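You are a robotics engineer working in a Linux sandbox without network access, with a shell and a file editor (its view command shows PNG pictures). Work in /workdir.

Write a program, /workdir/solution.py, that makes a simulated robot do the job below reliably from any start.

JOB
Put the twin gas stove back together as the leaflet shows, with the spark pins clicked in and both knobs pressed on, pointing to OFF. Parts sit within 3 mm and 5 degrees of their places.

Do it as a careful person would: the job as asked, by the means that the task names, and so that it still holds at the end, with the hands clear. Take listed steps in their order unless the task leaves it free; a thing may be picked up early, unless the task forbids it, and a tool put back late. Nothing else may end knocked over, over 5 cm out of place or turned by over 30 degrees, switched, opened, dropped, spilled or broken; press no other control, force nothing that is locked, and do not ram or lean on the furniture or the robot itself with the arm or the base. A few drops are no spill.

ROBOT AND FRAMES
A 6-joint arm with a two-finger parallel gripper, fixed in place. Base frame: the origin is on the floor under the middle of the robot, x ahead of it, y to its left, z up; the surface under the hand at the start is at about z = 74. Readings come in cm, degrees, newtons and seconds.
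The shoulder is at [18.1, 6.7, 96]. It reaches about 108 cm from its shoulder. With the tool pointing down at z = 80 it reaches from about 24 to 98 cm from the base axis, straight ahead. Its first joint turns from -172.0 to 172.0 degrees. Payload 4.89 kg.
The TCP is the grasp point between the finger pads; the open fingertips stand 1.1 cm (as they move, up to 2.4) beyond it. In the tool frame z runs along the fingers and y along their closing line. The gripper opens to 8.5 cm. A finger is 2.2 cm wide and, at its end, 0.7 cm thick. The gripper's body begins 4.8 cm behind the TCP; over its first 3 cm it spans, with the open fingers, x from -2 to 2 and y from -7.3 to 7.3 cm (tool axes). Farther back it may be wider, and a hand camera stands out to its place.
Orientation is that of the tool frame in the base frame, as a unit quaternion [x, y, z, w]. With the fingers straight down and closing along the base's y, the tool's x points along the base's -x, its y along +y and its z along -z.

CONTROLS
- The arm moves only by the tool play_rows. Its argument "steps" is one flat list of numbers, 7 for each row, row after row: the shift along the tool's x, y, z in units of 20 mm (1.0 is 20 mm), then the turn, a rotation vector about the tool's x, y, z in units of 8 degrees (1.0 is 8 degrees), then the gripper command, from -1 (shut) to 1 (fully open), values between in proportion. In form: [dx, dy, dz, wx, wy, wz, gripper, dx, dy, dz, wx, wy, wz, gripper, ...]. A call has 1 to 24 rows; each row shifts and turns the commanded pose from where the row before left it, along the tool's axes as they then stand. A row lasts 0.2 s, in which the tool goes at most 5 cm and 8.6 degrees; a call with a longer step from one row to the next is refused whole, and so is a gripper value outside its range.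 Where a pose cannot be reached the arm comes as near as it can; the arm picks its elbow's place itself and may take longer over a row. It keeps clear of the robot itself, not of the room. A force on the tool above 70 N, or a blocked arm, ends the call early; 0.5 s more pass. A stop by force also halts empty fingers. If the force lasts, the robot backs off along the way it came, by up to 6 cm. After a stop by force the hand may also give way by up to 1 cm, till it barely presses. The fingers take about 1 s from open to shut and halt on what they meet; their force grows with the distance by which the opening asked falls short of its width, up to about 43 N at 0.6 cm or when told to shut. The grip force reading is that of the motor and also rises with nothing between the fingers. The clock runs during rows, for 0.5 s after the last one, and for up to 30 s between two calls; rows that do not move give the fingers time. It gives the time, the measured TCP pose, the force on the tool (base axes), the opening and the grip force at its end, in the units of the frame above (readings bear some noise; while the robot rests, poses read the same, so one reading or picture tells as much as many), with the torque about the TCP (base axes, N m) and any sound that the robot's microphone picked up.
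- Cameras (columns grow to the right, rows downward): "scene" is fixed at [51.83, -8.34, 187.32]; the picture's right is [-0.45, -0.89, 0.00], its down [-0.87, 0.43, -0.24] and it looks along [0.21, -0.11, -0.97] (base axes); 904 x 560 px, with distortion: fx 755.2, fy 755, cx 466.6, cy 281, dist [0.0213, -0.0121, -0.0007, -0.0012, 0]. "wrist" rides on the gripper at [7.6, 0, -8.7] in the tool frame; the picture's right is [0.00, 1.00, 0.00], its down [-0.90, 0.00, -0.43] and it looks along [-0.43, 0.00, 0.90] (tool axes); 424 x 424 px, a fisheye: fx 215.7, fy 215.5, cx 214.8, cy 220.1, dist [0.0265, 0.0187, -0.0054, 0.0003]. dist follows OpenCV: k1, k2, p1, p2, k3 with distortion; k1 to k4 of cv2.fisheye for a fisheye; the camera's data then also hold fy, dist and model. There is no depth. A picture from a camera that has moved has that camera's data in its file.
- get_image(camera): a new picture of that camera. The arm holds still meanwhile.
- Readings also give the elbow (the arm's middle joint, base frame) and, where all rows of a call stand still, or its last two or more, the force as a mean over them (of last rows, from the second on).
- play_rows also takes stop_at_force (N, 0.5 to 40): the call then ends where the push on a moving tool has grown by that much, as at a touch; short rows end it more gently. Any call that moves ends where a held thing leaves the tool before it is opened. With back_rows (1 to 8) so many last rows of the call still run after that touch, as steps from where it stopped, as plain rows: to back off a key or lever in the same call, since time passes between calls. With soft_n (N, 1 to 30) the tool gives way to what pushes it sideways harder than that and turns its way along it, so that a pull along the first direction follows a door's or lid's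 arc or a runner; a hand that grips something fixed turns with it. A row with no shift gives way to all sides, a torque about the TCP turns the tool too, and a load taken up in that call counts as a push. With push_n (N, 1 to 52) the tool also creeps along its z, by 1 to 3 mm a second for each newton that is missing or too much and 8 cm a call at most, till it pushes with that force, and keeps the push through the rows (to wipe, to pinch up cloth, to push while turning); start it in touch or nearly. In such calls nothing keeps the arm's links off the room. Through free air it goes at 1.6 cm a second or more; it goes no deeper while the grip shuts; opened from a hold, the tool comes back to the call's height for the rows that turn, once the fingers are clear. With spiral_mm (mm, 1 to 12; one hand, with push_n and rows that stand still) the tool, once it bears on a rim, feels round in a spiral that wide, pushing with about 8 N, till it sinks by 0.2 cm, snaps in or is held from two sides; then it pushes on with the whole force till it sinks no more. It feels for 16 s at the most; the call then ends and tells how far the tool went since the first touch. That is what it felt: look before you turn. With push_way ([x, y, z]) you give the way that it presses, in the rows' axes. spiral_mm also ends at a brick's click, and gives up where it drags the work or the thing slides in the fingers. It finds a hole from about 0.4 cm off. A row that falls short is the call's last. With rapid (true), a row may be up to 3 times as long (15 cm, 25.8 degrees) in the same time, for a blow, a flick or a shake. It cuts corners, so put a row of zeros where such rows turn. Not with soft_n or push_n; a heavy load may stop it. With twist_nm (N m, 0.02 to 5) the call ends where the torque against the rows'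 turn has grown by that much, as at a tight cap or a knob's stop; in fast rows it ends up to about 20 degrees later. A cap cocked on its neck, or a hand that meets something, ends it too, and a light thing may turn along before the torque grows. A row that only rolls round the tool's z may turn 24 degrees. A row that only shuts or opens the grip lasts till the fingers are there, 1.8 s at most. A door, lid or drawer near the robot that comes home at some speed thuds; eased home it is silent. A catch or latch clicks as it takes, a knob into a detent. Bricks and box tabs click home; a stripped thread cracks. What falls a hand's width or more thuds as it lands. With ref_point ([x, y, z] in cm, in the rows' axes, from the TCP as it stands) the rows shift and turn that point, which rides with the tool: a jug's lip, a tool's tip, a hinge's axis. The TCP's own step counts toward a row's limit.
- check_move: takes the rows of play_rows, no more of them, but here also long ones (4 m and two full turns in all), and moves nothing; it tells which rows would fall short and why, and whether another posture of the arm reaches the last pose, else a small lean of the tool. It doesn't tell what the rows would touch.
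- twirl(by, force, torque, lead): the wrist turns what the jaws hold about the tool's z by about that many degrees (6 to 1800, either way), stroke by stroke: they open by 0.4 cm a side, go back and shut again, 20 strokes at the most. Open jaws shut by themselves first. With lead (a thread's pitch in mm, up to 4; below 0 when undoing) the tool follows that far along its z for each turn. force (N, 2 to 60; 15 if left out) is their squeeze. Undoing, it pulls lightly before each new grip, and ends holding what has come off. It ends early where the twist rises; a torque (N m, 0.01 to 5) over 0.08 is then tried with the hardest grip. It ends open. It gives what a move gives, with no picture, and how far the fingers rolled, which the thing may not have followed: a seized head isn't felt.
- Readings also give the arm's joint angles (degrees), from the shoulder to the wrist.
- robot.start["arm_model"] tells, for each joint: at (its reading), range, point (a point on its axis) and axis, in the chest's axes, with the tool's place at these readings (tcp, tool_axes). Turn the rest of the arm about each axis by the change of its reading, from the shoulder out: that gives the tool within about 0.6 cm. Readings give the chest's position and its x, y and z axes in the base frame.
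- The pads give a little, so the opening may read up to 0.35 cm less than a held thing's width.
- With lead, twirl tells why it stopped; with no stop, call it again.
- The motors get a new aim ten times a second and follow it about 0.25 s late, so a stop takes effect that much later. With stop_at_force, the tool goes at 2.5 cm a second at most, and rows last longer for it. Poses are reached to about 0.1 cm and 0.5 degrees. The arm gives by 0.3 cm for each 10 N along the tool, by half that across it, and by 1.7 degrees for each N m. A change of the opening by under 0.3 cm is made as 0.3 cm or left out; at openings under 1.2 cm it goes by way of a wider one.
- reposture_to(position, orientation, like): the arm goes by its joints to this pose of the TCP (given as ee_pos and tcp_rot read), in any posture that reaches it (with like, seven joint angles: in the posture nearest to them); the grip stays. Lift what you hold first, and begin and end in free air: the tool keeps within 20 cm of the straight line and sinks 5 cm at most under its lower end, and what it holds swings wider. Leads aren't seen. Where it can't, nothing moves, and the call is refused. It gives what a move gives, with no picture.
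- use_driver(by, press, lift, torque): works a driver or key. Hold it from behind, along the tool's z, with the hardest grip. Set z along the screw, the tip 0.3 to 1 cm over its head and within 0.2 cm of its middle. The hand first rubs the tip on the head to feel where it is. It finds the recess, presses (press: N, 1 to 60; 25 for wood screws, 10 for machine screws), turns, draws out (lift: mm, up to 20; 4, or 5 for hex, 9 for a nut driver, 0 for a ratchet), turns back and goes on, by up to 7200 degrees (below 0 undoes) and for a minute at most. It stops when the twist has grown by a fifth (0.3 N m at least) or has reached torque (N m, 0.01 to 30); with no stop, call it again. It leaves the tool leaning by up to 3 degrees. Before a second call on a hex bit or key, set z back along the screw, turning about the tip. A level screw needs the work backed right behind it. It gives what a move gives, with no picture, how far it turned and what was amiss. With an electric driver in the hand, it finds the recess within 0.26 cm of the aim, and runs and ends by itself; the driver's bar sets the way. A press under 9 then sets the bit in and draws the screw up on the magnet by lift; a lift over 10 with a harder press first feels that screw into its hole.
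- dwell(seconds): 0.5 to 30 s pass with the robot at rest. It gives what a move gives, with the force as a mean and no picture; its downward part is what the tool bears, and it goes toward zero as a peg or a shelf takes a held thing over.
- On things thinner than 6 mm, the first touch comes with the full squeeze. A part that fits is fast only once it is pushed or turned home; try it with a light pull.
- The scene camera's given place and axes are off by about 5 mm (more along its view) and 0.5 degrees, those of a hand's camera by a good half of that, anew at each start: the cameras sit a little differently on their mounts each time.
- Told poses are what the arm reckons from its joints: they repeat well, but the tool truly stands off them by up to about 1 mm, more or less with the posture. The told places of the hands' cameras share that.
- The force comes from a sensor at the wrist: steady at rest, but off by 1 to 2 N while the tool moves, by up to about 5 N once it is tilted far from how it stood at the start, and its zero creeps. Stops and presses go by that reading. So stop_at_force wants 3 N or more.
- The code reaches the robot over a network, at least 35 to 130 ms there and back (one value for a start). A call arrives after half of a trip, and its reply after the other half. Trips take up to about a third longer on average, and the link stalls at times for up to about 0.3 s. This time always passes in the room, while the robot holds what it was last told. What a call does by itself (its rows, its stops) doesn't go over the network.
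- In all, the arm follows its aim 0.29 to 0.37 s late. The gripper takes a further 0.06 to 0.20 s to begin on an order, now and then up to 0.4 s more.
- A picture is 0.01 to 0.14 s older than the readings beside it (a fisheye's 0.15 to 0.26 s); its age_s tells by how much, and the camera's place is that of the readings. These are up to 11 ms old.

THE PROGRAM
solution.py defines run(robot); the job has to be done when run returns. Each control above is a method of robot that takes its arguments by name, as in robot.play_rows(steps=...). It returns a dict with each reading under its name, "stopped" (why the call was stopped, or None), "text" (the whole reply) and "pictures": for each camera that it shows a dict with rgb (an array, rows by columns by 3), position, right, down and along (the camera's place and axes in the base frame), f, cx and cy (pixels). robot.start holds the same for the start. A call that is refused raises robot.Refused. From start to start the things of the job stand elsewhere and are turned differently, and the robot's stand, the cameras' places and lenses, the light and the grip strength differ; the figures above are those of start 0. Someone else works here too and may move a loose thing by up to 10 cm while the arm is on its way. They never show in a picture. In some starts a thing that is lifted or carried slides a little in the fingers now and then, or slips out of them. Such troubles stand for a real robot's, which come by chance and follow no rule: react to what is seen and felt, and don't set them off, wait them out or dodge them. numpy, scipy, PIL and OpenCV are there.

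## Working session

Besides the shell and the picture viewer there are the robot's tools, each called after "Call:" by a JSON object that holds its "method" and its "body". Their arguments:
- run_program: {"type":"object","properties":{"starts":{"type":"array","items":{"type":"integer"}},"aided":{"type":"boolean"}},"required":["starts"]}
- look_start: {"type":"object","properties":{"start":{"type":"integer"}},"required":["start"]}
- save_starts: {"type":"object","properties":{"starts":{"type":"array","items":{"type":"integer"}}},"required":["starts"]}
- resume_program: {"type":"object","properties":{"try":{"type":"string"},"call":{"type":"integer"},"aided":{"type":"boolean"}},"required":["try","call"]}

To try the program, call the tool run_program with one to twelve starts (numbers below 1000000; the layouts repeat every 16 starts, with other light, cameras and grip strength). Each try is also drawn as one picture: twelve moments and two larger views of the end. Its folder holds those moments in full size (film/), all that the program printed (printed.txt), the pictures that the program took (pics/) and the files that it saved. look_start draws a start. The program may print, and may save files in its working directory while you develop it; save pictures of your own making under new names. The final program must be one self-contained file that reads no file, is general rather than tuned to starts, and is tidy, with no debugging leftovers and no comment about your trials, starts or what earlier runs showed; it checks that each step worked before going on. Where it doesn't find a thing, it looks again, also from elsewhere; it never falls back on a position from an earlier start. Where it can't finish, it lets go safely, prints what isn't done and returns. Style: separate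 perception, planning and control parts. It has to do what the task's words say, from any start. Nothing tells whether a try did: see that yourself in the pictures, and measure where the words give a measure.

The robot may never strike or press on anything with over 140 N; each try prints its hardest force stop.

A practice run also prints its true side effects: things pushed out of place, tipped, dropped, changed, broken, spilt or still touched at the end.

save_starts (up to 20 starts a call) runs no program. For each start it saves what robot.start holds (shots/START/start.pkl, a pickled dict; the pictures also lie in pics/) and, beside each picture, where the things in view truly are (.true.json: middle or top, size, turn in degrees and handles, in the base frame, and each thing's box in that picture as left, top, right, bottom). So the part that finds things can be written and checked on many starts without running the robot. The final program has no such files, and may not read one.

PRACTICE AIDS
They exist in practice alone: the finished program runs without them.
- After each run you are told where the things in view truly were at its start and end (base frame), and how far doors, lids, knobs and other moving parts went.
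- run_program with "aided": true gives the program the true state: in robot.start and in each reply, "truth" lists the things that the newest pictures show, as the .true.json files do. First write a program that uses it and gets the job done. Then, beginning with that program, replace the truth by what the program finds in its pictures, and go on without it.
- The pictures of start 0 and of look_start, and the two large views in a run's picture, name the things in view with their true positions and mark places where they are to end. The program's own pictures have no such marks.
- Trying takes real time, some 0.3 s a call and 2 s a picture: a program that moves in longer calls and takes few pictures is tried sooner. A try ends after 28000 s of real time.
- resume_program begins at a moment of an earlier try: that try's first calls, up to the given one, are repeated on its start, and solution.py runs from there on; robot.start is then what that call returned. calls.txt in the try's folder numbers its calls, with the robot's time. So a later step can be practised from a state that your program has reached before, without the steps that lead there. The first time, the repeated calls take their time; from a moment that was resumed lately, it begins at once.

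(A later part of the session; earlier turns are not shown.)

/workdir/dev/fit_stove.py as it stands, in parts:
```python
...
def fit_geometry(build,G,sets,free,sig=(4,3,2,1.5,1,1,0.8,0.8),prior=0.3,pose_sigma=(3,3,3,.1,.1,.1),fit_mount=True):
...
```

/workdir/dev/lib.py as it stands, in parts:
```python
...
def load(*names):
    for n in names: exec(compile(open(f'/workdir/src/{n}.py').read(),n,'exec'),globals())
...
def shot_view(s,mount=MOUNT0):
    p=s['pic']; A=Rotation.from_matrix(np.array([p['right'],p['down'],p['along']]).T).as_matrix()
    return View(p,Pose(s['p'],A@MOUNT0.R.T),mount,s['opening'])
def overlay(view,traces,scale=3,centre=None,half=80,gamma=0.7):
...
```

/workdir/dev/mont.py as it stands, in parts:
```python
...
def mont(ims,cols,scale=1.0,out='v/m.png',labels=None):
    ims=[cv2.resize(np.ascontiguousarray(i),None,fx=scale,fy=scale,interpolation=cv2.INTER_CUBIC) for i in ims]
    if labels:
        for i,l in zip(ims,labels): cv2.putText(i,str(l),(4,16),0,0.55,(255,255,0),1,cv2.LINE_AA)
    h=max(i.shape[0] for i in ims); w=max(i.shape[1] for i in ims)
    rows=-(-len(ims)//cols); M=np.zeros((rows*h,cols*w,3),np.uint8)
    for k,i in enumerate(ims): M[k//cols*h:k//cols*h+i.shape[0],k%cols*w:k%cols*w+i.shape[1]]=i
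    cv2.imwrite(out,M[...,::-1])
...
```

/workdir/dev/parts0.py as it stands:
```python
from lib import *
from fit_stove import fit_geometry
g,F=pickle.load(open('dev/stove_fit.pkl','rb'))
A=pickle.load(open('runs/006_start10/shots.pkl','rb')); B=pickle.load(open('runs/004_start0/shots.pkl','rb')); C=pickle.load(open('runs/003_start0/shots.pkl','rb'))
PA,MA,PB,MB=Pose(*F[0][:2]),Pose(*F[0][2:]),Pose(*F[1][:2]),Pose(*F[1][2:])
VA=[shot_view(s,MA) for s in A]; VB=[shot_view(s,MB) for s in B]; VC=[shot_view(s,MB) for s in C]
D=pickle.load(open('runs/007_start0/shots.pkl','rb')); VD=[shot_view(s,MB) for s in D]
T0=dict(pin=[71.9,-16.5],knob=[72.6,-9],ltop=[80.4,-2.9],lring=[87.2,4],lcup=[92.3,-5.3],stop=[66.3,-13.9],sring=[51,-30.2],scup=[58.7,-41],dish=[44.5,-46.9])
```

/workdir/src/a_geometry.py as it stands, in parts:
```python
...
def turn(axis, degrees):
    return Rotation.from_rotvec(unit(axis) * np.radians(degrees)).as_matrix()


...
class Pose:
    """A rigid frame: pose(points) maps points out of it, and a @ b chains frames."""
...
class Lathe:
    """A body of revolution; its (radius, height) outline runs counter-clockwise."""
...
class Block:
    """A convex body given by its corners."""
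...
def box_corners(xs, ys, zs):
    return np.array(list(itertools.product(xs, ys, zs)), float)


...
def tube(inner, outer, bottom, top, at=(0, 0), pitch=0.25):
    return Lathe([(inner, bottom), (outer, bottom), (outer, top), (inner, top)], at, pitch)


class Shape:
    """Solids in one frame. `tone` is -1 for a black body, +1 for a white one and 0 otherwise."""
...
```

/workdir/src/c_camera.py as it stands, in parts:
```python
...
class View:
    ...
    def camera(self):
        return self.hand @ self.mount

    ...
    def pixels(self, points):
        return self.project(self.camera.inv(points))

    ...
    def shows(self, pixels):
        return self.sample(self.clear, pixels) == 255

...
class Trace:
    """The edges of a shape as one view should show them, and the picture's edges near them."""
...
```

View /workdir/v/a.png

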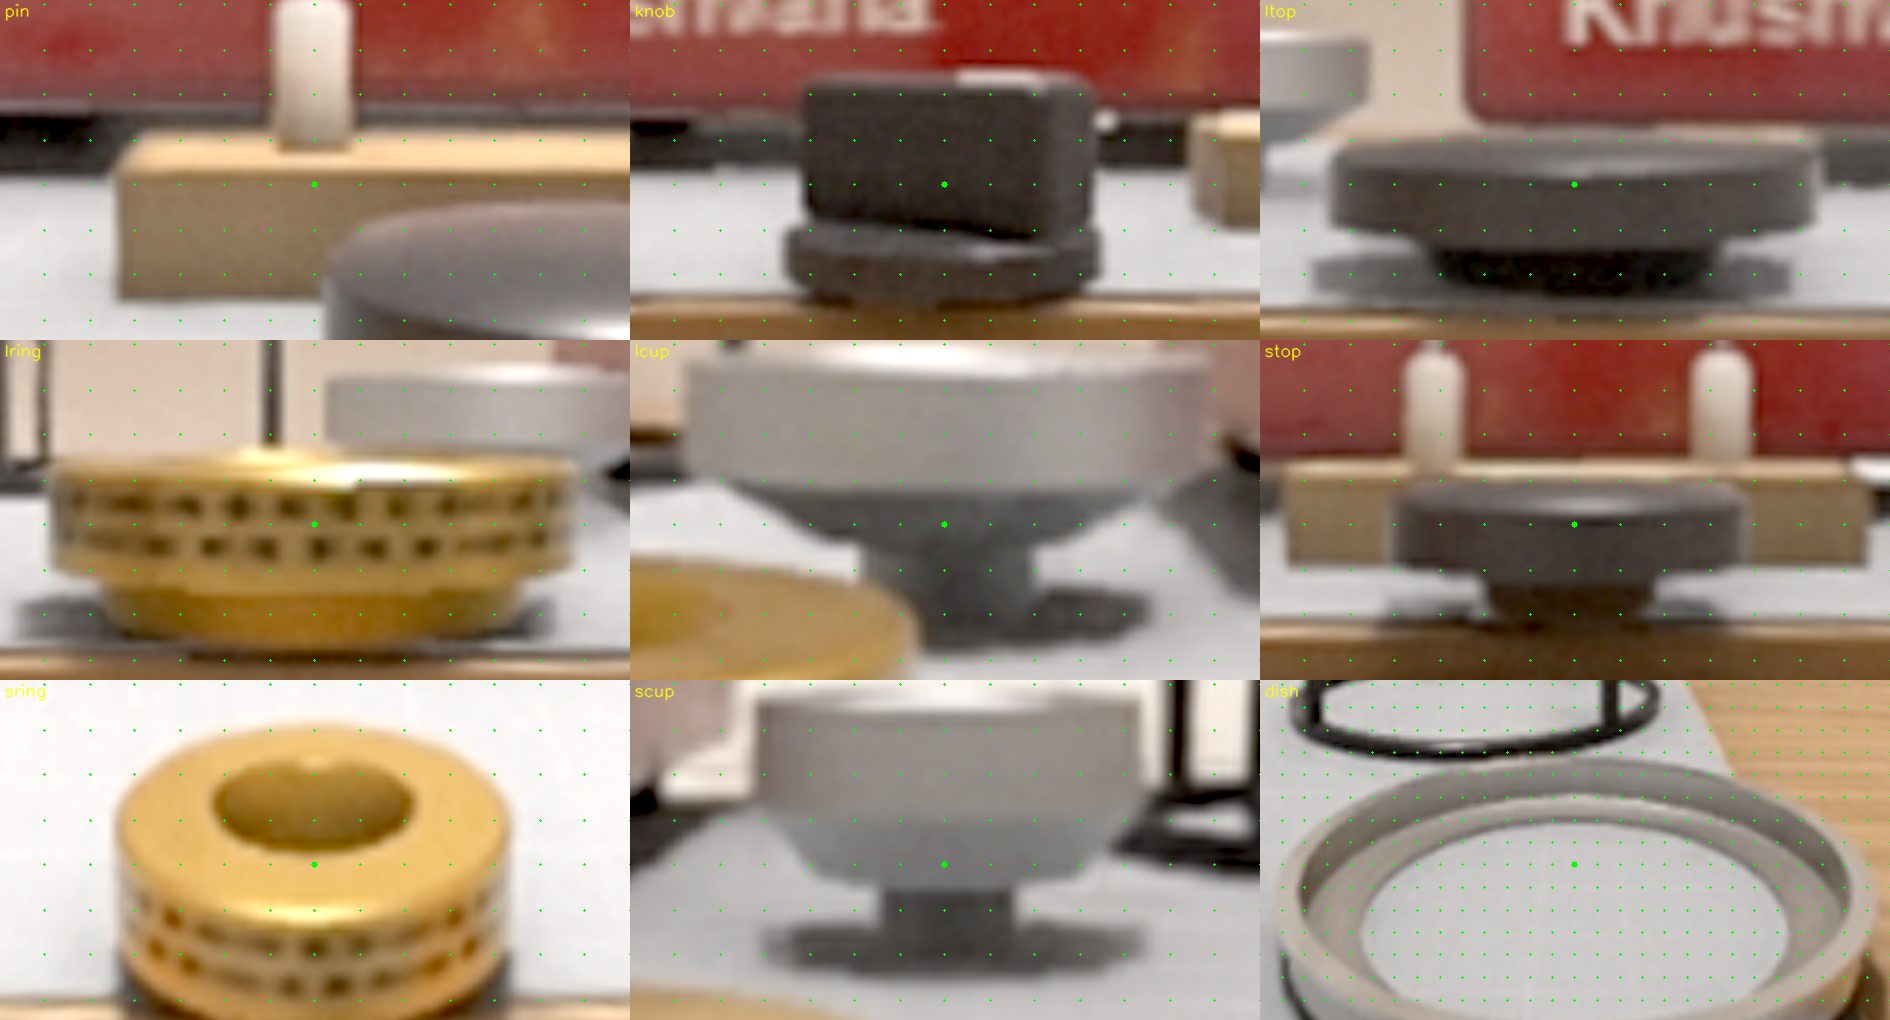

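View /workdir/v/b.png

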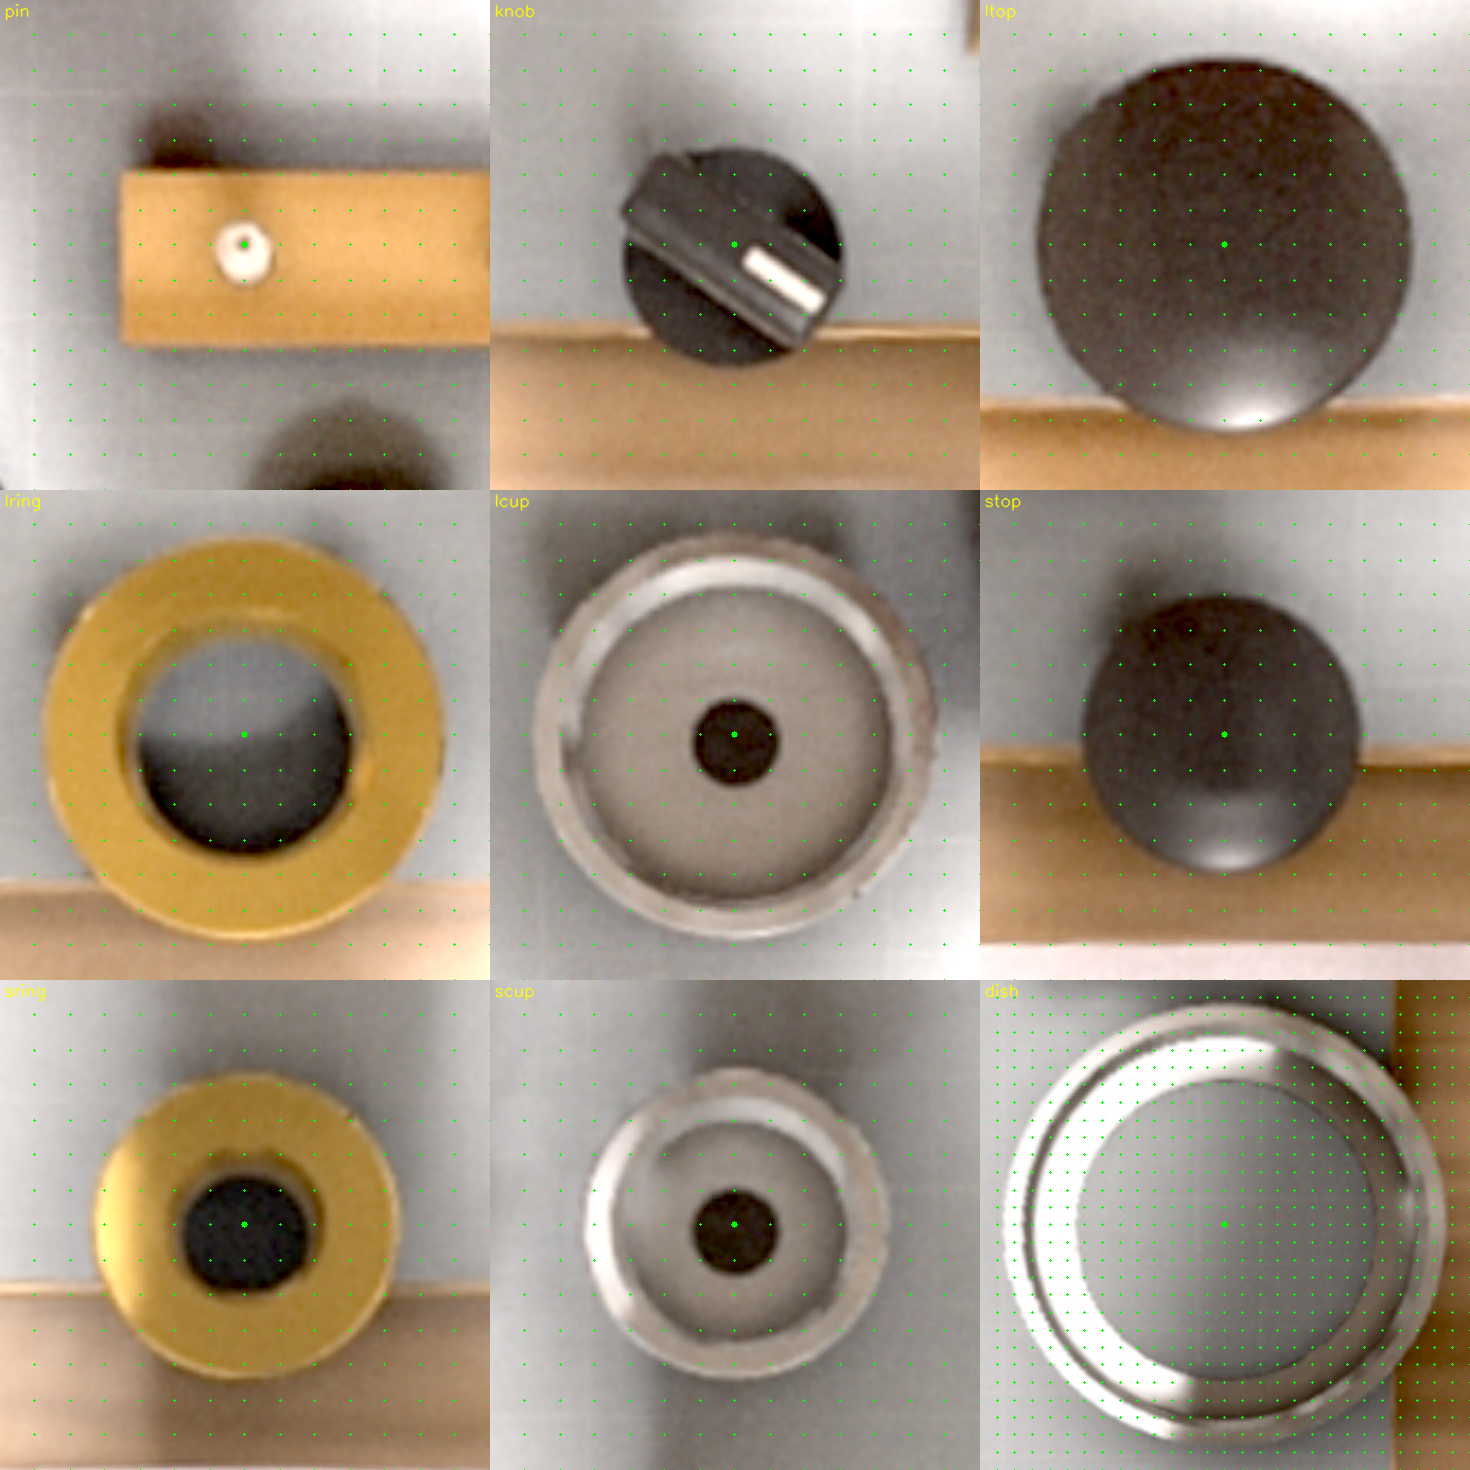

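```bash
cd /workdir; cat > dev/fit_parts.py <<'EOF'
from parts0 import *
import fit_stove
def S(views,p,yaw,m): return dict(views=views,pose=Pose(p,turn(Z,yaw)),mount=m)
def near(V,p,d=26): return [v for v in V if np.linalg.norm(v.camera.p-p)<d and v.shows(v.pixels(np.array([p],float)))[0]]
ALL=VB[7:]+VC+VD
def support(g):
    s=[tube(g['ri'],g['ro'],0,g['rh'])]
    for k in range(4):
        R=turn(Z,45+90*k)
        s+=[Block(box_corners((g['bi'],g['bo']),(-g['t'],g['t']),(g['bz'],g['top']))@R.T),Block(box_corners((g['li'],g['bo']),(-g['t'],g['t']),(g['rh'],g['bz']))@R.T)]
    return Shape(s,-1,0)
def dish(g): return Shape([Lathe([(g['hole'],0),(g['wb'],0),(g['wt'],g['lz']),(g['lip'],g['lz']),(g['lip'],g['top']),(g['it'],g['top']),(g['ib'],g['fz']),(g['hole'],g['fz'])])])
def knob(g): return Shape([rod(g['r'],0,g['h']),Block(box_corners((-g['w'],g['w']),(-g['l'],g['l']),(g['h'],g['top'])))],-1,0)
def block(g): return Shape([Block(box_corners((-g['l'],g['l']),(-g['w'],g['w']),(0,g['h'])))]+[rod(g['r'],g['h'],g['top'],(s*g['x'],0),0.15) for s in (-1,1)])
def board(g): return Shape([Block(box_corners((-g['l'],g['l']),(-g['w'],g['w']),(-g['h'],0)),0.5)])
def top(g): return Shape([Lathe([(0,0),(g['s']-.15,0),(g['s'],g['z0']),(g['r'],g['z0']),(g['r'],g['z1']),(g['r']*.6,g['z2']-.07),(0,g['z2'])])],-1,0)
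def cup(g): return Shape([Lathe([(0,0),(g['s'],0),(g['s'],.8),(1.5,.8),(g['r'],g['z0']),(g['r'],g['z1']),(g['i'],g['z1']),(g['j'],g['f']),(0,g['f'])]),rod(g['d'],g['f'],g['f']+.02)])
def ring(g): return Shape([Lathe([(g['i'],0),(g['s']-.1,0),(g['s'],g['z0']),(g['r'],g['z0']),(g['r'],g['z1']),(g['i'],g['z1'])])])
jobs=[('support',support,dict(ri=7.2,ro=7.8,rh=.5,bi=3.2,bo=7.8,t=.2,bz=5.0,top=6.2,li=7.1),[S(VA[26:],[38.3,-48.9,75.2],-135,MA),S([VB[22]]+VC[16:],[59.5,-56,75.1],-135,MB)]),
('dish',dish,dict(hole=4.65,wb=5.95,wt=5.95,lz=1.1,lip=6.25,top=1.3,it=5.75,ib=5.7,fz=.2),[S(near(ALL,[44.5,-46.9,75.7]),[44.5,-46.9,75.1],0,MB),S(near(ALL,[101.5,10,75.7],30),[101.5,10,75.1],0,MB)]),
('knob',knob,dict(r=1.8,h=.5,w=.6,l=1.6,top=2.2),[S(near(ALL,[72.6,-9,76],20),[72.6,-9,75.1],100,MB),S(near(ALL,[65.2,-22.5,76],20),[65.2,-22.5,75.1],42,MB)]),
('block',block,dict(l=4,w=1.3,h=1.4,r=.4,top=3.2,x=2.2),[S(near(ALL,[70.35,-18.05,77],20),[70.35,-18.05,75.1],-135,MB)]),
('board',board,dict(l=44,w=17,h=1.1),[S(VC+VD,[78.1,-25.8,75.1],-135,MB),S(VA,[56.9,-18.7,75.2],-135,MA)]),
('ltop',top,dict(s=1.65,r=2.7,z0=.6,z1=1.35,z2=1.6),[S(near(ALL,[80.4,-2.9,76],20),[80.4,-2.9,75.1],0,MB)]),
('stop',top,dict(s=.95,r=2.0,z0=.6,z1=1.35,z2=1.6),[S(near(ALL,[66.3,-13.9,76],20),[66.3,-13.9,75.1],0,MB)]),
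('lcup',cup,dict(s=1,r=2.9,z0=1.55,z1=2.9,i=2.55,j=2.42,f=2.1,d=.65),[S(near(ALL,[92.3,-5.3,76],22),[92.3,-5.3,75.1],0,MB)]),
('scup',cup,dict(s=.78,r=2.2,z0=1.55,z1=2.9,i=1.85,j=1.72,f=2.1,d=.65),[S(near(ALL,[58.7,-41,76],22),[58.7,-41,75.1],0,MB)]),
('lring',ring,dict(s=2.35,r=2.9,z0=.5,z1=1.7,i=1.78),[S(near(ALL,[87.2,4,76],22),[87.2,4,75.1],0,MB)]),
('sring',ring,dict(s=1.65,r=2.2,z0=.5,z1=1.7,i=1.08),[S(near(ALL,[51,-30.2,76],22),[51,-30.2,75.1],0,MB)]),
]
ims=[]
for name,b,G,sets in jobs:
    print('==',name,[len(s['views']) for s in sets])
    fit_geometry(b,G,sets,[],sig=(2,1),pose_sigma=(1,1,1e-6,1e-6,1e-6,.05),fit_mount=False) if name in('board',) else 0
    g=fit_geometry(b,G,sets,list(G),sig=(1.5,1,.8,.7,.7) if name=='support' else (.8,.7,.7),prior=.1,pose_sigma=(1,1,1e-6,1e-6,1e-6,.05),fit_mount=False)
    if name in('block','board'): print('   in stove',[(P.inv@s['pose']).p for P,s in zip((PB,PA),sets)])
    if name in('support','dish'):
        for v in sets[0]['views'][-3:]: ims.append(overlay(v,[Trace(b(g),sets[0]['pose'],v)],2.2,sets[0]['pose']([0,0,2]),120))
G=pickle.load(open('runs/005_start0/shots.pkl','rb'))
for s in G[-10:][::4]:
    v=shot_view(s,MB); im=(255*(v.rgb/255.)**.5).astype(np.uint8); im[v.clear==0,0]=160; ims.append(cv2.resize(im,(528,528)))
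mont(ims,3,1,'v/a.png')
EOF
rm v/a.png; time python3 dev/fit_parts.py | grep -v mountx | cut -c1-150
```

```text
== support [6, 4]
rms 0.5153591023253409 {'ri': 7.27, 'ro': 7.76, 'rh': 0.58, 'bi': 3.49, 'bo': 7.92, 't': 0.19, 'bz': 4.96, 'top': 6.08, 'li': 7.41}
pose [ 38.326 -49.011  75.2  ] [   0.      -0.    -135.147] mount [ 7.855 -0.131 -9.317] [-0.327 -0.046  0.203]
pose [ 59.548 -56.065  75.1  ] [  -0.      -0.    -134.906] mount [ 8.008 -0.063 -9.286] [ 0.289 -0.389  0.13 ]
== dish [10, 8]
rms 0.48816856205249604 {'hole': 4.59, 'wb': 5.85, 'wt': 6.13, 'lz': 1.25, 'lip': 6.32, 'top': 1.27, 'it': 5.81, 'ib': 5.83, 'fz': 0.23}
pose [ 44.496 -46.907  75.1  ] [-0.     0.    -1.377] mount [ 8.008 -0.063 -9.286] [ 0.289 -0.389  0.13 ]
pose [101.477   9.979  75.1  ] [ 0.    -0.    -0.278] mount [ 8.008 -0.063 -9.286] [ 0.289 -0.389  0.13 ]
== knob [18, 8]
rms 0.43208650723724573 {'r': 1.76, 'h': 0.44, 'w': 0.57, 'l': 1.61, 'top': 2.06}
pose [72.636 -8.977 75.1  ] [ 0.     0.    99.031] mount [ 8.008 -0.063 -9.286] [ 0.289 -0.389  0.13 ]
pose [ 65.205 -22.492  75.1  ] [ 0.    -0.    40.896] mount [ 8.008 -0.063 -9.286] [ 0.289 -0.389  0.13 ]
== block [16]
rms 0.47800921931163254 {'l': 4.18, 'w': 1.4, 'h': 1.33, 'r': 0.39, 'top': 3.12, 'x': 2.2}
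pose [ 70.361 -18.034  75.1  ] [   0.       0.    -135.053] mount [ 8.008 -0.063 -9.286] [ 0.289 -0.389  0.13 ]
   in stove [array([ -0.004, -17.02 ,   0.017])]
== board [46, 32]
rms 0.6783867469363494 {'l': 44.0, 'w': 17.0, 'h': 1.1}
pose [ 78.226 -25.828  75.1  ] [  -0.       0.    -134.994] mount [ 8.008 -0.063 -9.286] [ 0.289 -0.389  0.13 ]
pose [ 57.085 -18.76   75.2  ] [  -0.       0.    -135.282] mount [ 7.855 -0.131 -9.317] [-0.327 -0.046  0.203]
rms 0.5306922885515915 {'l': 43.88, 'w': 16.85, 'h': 1.07}
pose [ 78.082 -25.764  75.1  ] [  -0.       0.    -135.003] mount [ 8.008 -0.063 -9.286] [ 0.289 -0.389  0.13 ]
pose [ 56.988 -18.837  75.2  ] [   0.      0.   -135.11] mount [ 7.855 -0.131 -9.317] [-0.327 -0.046  0.203]
   in stove [array([ 0.004, -6.095,  0.017]), array([-0.   , -5.958, -0.021])]
== ltop [14]
rms 0.46549215814233497 {'s': 1.67, 'r': 2.64, 'z0': 0.6, 'z1': 1.35, 'z2': 1.47}
pose [80.406 -2.879 75.1  ] [-0.     0.     2.447] mount [ 8.008 -0.063 -9.286] [ 0.289 -0.389  0.13 ]
== stop [17]
rms 0.4846454252510984 {'s': 1.01, 'r': 1.97, 'z0': 0.59, 'z1': 1.27, 'z2': 1.53}
pose [ 66.337 -13.853  75.1  ] [-0.     0.    -2.286] mount [ 8.008 -0.063 -9.286] [ 0.289 -0.389  0.13 ]
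== lcup [6]
rms 0.5262532010066756 {'s': 0.98, 'r': 2.89, 'z0': 1.62, 'z1': 2.84, 'i': 2.5, 'j': 2.4, 'f': 2.02, 'd': 0.64}
pose [92.298 -5.307 75.1  ] [-0.    -0.    -0.354] mount [ 8.008 -0.063 -9.286] [ 0.289 -0.389  0.13 ]
== scup [7]
rms 0.5649774931120684 {'s': 0.69, 'r': 2.2, 'z0': 1.67, 'z1': 2.82, 'i': 1.78, 'j': 1.71, 'f': 2.03, 'd': 0.64}
pose [ 58.698 -41.03   75.1  ] [ 0.    -0.     0.679] mount [ 8.008 -0.063 -9.286] [ 0.289 -0.389  0.13 ]
== lring [11]
rms 0.5584705920990387 {'s': 2.24, 'r': 2.87, 'z0': 0.6, 'z1': 1.62, 'i': 1.81}
pose [87.189  4.05  75.1  ] [-0.    -0.     0.438] mount [ 8.008 -0.063 -9.286] [ 0.289 -0.389  0.13 ]
== sring [6]
rms 0.6327475648999651 {'s': 1.58, 'r': 2.11, 'z0': 0.49, 'z1': 1.71, 'i': 1.07}
pose [ 50.995 -30.191  75.1  ] [0.    0.    1.121] mount [ 8.008 -0.063 -9.286] [ 0.289 -0.389  0.13 ]
real	0m4.274s
user	0m3.863s
sys	0m0.604s
```

View /workdir/v/a.png

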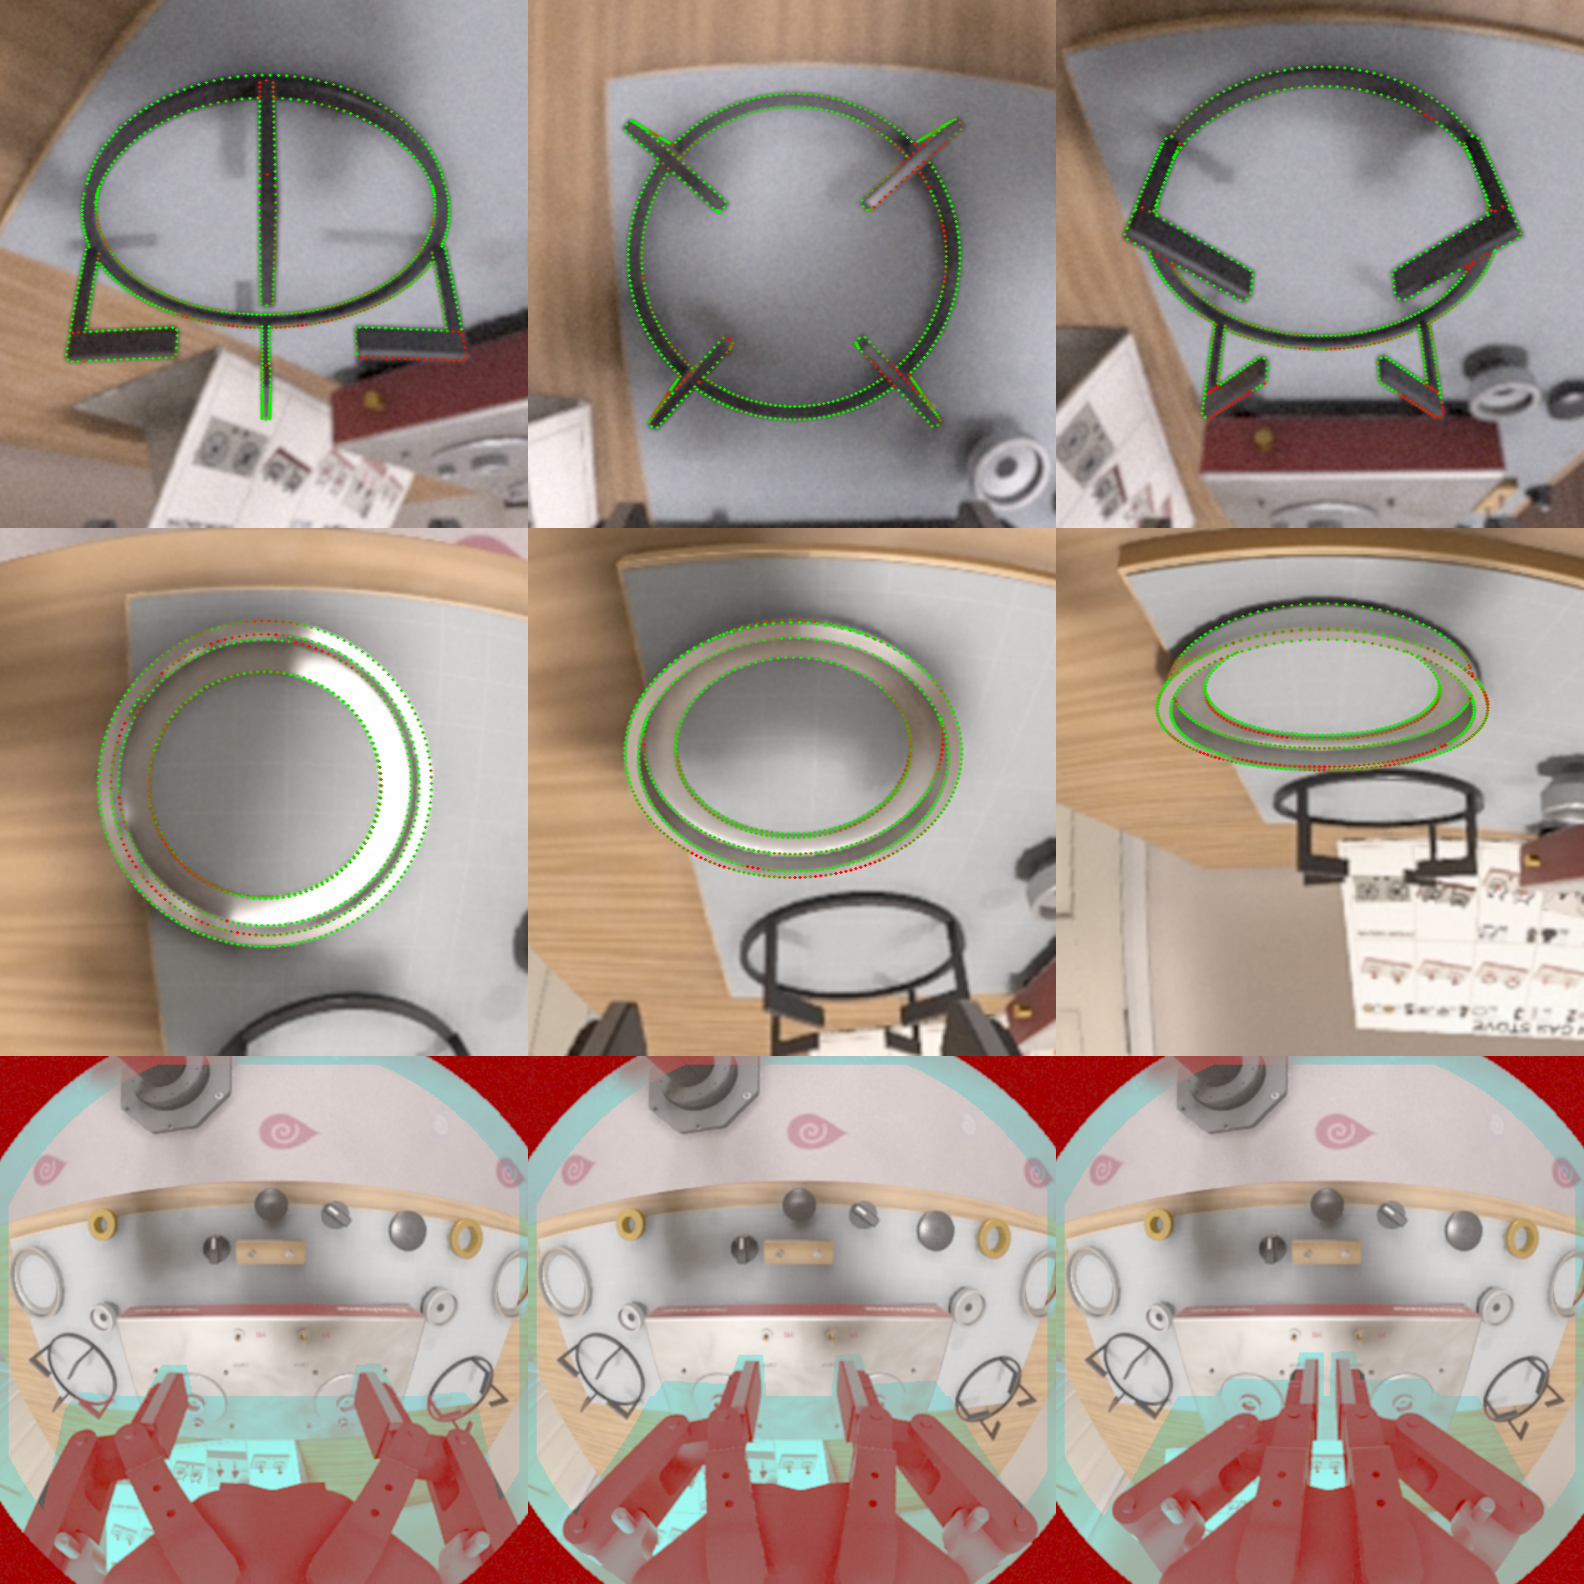

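```bash
cd /workdir; ls; ls src dev; wc -l src/* dev/*.py; cat src/a_geometry.py
```

```text
dev
pics
runs
shots
solution.py
src
start0
v
dev:
ba.py
base.py
cam.py
e1.py
e2.py
e3.py
e4.py
e5.py
fit_parts.py
fit_stove.py
lib.py
mont.py
parts0.py
stove_fit.pkl

src:
a_geometry.py
c_camera.py
  206 src/a_geometry.py
  130 src/c_camera.py
   35 dev/ba.py
   47 dev/base.py
   28 dev/cam.py
   11 dev/e1.py
   30 dev/e2.py
   27 dev/e3.py
   20 dev/e4.py
   16 dev/e5.py
   42 dev/fit_parts.py
   55 dev/fit_stove.py
   43 dev/lib.py
   12 dev/mont.py
    8 dev/parts0.py
  710 total
import itertools

import cv2
import numpy as np
from scipy.spatial import ConvexHull
from scipy.spatial.transform import Rotation

# ======================================================================================
# Geometry (cm and degrees throughout)
# ======================================================================================

X, Y, Z = np.eye(3)


def unit(v):
    v = np.asarray(v, float)
    return v / (np.linalg.norm(v, axis=-1, keepdims=True) + 1e-12)


def turn(axis, degrees):
    return Rotation.from_rotvec(unit(axis) * np.radians(degrees)).as_matrix()


def turn_between(a, b):
    """The shortest rotation that takes direction a to direction b."""
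    return turn(np.cross(a, b), angle_between(a, b))


def angle_between(a, b):
    return float(np.degrees(np.arccos(np.clip(unit(a) @ unit(b), -1, 1))))


def angle_of(R):
    return float(np.degrees(np.arccos(np.clip((np.trace(R) - 1) / 2, -1, 1))))


def heading(v):
    return float(np.degrees(np.arctan2(v[1], v[0])))


def wrap(degrees, period=360.0):
    return (degrees + period / 2) % period - period / 2


class Pose:
    """A rigid frame: pose(points) maps points out of it, and a @ b chains frames."""

    def __init__(self, p=(0, 0, 0), R=np.eye(3)):
        self.p, self.R = np.array(p, float), np.array(R, float)

    def __call__(self, points):
        return np.asarray(points, float) @ self.R.T + self.p

    def __matmul__(self, other):
        return Pose(self(other.p), self.R @ other.R)

    @property
    def inv(self):
        return Pose(-self.R.T @ self.p, self.R.T)

    @property
    def axis(self):
        return self.R[:, 2]

    @property
    def tilt(self):
        return angle_between(self.axis, Z)

    def shifted(self, shift):
        return Pose(self.p + shift, self.R)

    def nudged(self, twist):
        """This frame after a small shift and turn (radians) along its own axes."""
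        return self @ Pose(twist[:3], Rotation.from_rotvec(twist[3:]).as_matrix())

    def twist_to(self, other):
        step = self.inv @ other
        return np.r_[step.p, Rotation.from_matrix(step.R).as_rotvec()]

    def towards(self, other, share):
        return self.nudged(self.twist_to(other) * share)


# --------------------------------------------------------------------------------------
# Solids. Each lists samples of its edges as rows of
# (point, tangent, normal of one face, normal of the other face, length)
# and tells which sight lines it blocks.
# --------------------------------------------------------------------------------------

def edge_rows(points, tangents, normals1, normals2, length):
    columns = np.broadcast_arrays(points, tangents, normals1, normals2)
    return np.hstack(list(columns) + [np.full((len(points), 1), length)])


class Lathe:
    """A body of revolution; its (radius, height) outline runs counter-clockwise."""

    def __init__(self, outline, at=(0, 0), pitch=0.25):
        self.at = np.array([at[0], at[1], 0.0])
        self.a = np.array(outline, float)
        self.b = np.roll(self.a, -1, axis=0)
        self.normal = unit((self.b - self.a)[:, ::-1] * [1, -1])
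        rows = []
        for i, (a, b) in enumerate(zip(self.a, self.b)):
            if a[0] > 0:
                rows.append(self._circle(a, self.normal[i - 1], self.normal[i], pitch))
            if min(a[0], b[0]) > 0 and abs(self.normal[i, 0]) > 0.3:
                rows += self._flanks(a, b, self.normal[i], pitch)
        self.edges = np.vstack(rows)

    @staticmethod
    def _spun(rz, angles):
        return np.c_[rz[0] * np.cos(angles), rz[0] * np.sin(angles), np.full(len(angles), rz[1])]

    def _circle(self, rz, normal1, normal2, pitch):
        count = 4 * max(3, round(np.pi / 2 * round(rz[0], 1) / pitch))
        t = np.arange(count) * 2 * np.pi / count
        return edge_rows(self._spun(rz, t) + self.at, self._spun((1, 0), t + np.pi / 2),
                         self._spun(normal1, t), self._spun(normal2, t), 2 * np.pi * rz[0] / count)

    def _flanks(self, a, b, normal, pitch, facets=48):
        t, half = np.arange(facets) * 2 * np.pi / facets, np.pi / facets
        length = np.linalg.norm(b - a)
        count = int(round(length, 1) / pitch)
        return [edge_rows(self._spun(a + (b - a) * (k + 0.5) / count, t) + self.at, self._spun(unit(b - a), t),
                          self._spun(normal, t - half), self._spun(normal, t + half), length / count)
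                for k in range(count)]

    def blocks(self, points, eye):
        o, d = (points - self.at)[:, None], (eye - points)[:, None]
        nr, nz = self.normal.T
        flat = np.abs(nr) < 1e-6
        k0, k1 = (self.normal * self.a).sum(1) - nz * o[..., 2], -nz * d[..., 2]
        qa = nr ** 2 * (d[..., :2] ** 2).sum(-1) - k1 ** 2
        qb = nr ** 2 * (d[..., :2] * o[..., :2]).sum(-1) - k0 * k1
        qc = nr ** 2 * (o[..., :2] ** 2).sum(-1) - k0 ** 2
        span, hit = self.b - self.a, False
        with np.errstate(all="ignore"):
            root = np.where(flat, 0, np.sqrt(qb ** 2 - qa * qc))
            for t in ((-qb + root) / qa, (-qb - root) / qa):
                q = o + t[..., None] * d
                off = np.stack([np.hypot(q[..., 0], q[..., 1]), q[..., 2]], -1) - self.a
                along = (off * span).sum(-1) / (span ** 2).sum(-1)
                hit = hit | ((t > 0) & (t < 1) & (along >= 0) & (along <= 1)
                             & (np.abs((off * self.normal).sum(-1)) < 1e-3))
        return hit.any(1)


class Block:
    """A convex body given by its corners."""

    def __init__(self, corners, pitch=0.25):
        self.corners = np.array(corners, float)
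        planes = ConvexHull(self.corners).equations
        self.planes = planes[np.unique(planes.round(4) + 0.0, axis=0, return_index=True)[1]]
        on_face = np.abs(self.corners @ self.planes[:, :3].T + self.planes[:, 3]) < 1e-3
        rows = []
        for i, j in itertools.combinations(range(len(self.corners)), 2):
            faces = self.planes[on_face[i] & on_face[j], :3]
            span = self.corners[j] - self.corners[i]
            count = int(round(np.linalg.norm(span), 1) / pitch)
            if len(faces) == 2 and count:
                points = self.corners[i] + np.outer((np.arange(count) + 0.5) / count, span)
                rows.append(edge_rows(points, unit(span), faces[0], faces[1], np.linalg.norm(span) / count))
        self.edges = np.vstack(rows)

    def blocks(self, points, eye):
        height = points @ self.planes[:, :3].T + self.planes[:, 3]
        rate = (eye - points) @ self.planes[:, :3].T + 1e-12
        t = -height / rate
        return np.where(rate < 0, t, 0).max(1).clip(0) < np.where(rate > 0, t, 1).min(1).clip(None, 1)


def box_corners(xs, ys, zs):
    return np.array(list(itertools.product(xs, ys, zs)), float)


def rod(radius, bottom, top, at=(0, 0), pitch=0.25):
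    return Lathe([(0, bottom), (radius, bottom), (radius, top), (0, top)], at, pitch)


def tube(inner, outer, bottom, top, at=(0, 0), pitch=0.25):
    return Lathe([(inner, bottom), (outer, bottom), (outer, top), (inner, top)], at, pitch)


class Shape:
    """Solids in one frame. `tone` is -1 for a black body, +1 for a white one and 0 otherwise."""

    def __init__(self, solids, tone=0, crease_weight=1.0, hidden=()):
        self.solids, self.tone, self.crease_weight = list(solids) + list(hidden), tone, crease_weight
        self.edges = np.vstack([solid.edges for solid in solids])
        self.crease = (self.edges[:, 6:9] * self.edges[:, 9:12]).sum(1) < np.cos(np.radians(35))

    def blocks(self, points, eye):
        return np.any([solid.blocks(points, eye) for solid in self.solids], axis=0)

    def seen_from(self, eye):
        """Indices of the edge samples in sight, and which of them lie on the body's outline."""
        sight = eye - self.edges[:, :3]
        front1 = (sight * self.edges[:, 6:9]).sum(1) > 0
        front2 = (sight * self.edges[:, 9:12]).sum(1) > 0
        rim = front1 != front2
        index = np.flatnonzero(rim | (front1 & self.crease & (self.crease_weight > 0)))
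        e = self.edges[index]
        index = index[~self.blocks(e[:, :3] + 0.03 * unit(e[:, 6:9] + e[:, 9:12]), eye)]
        return index, rim[index]
```

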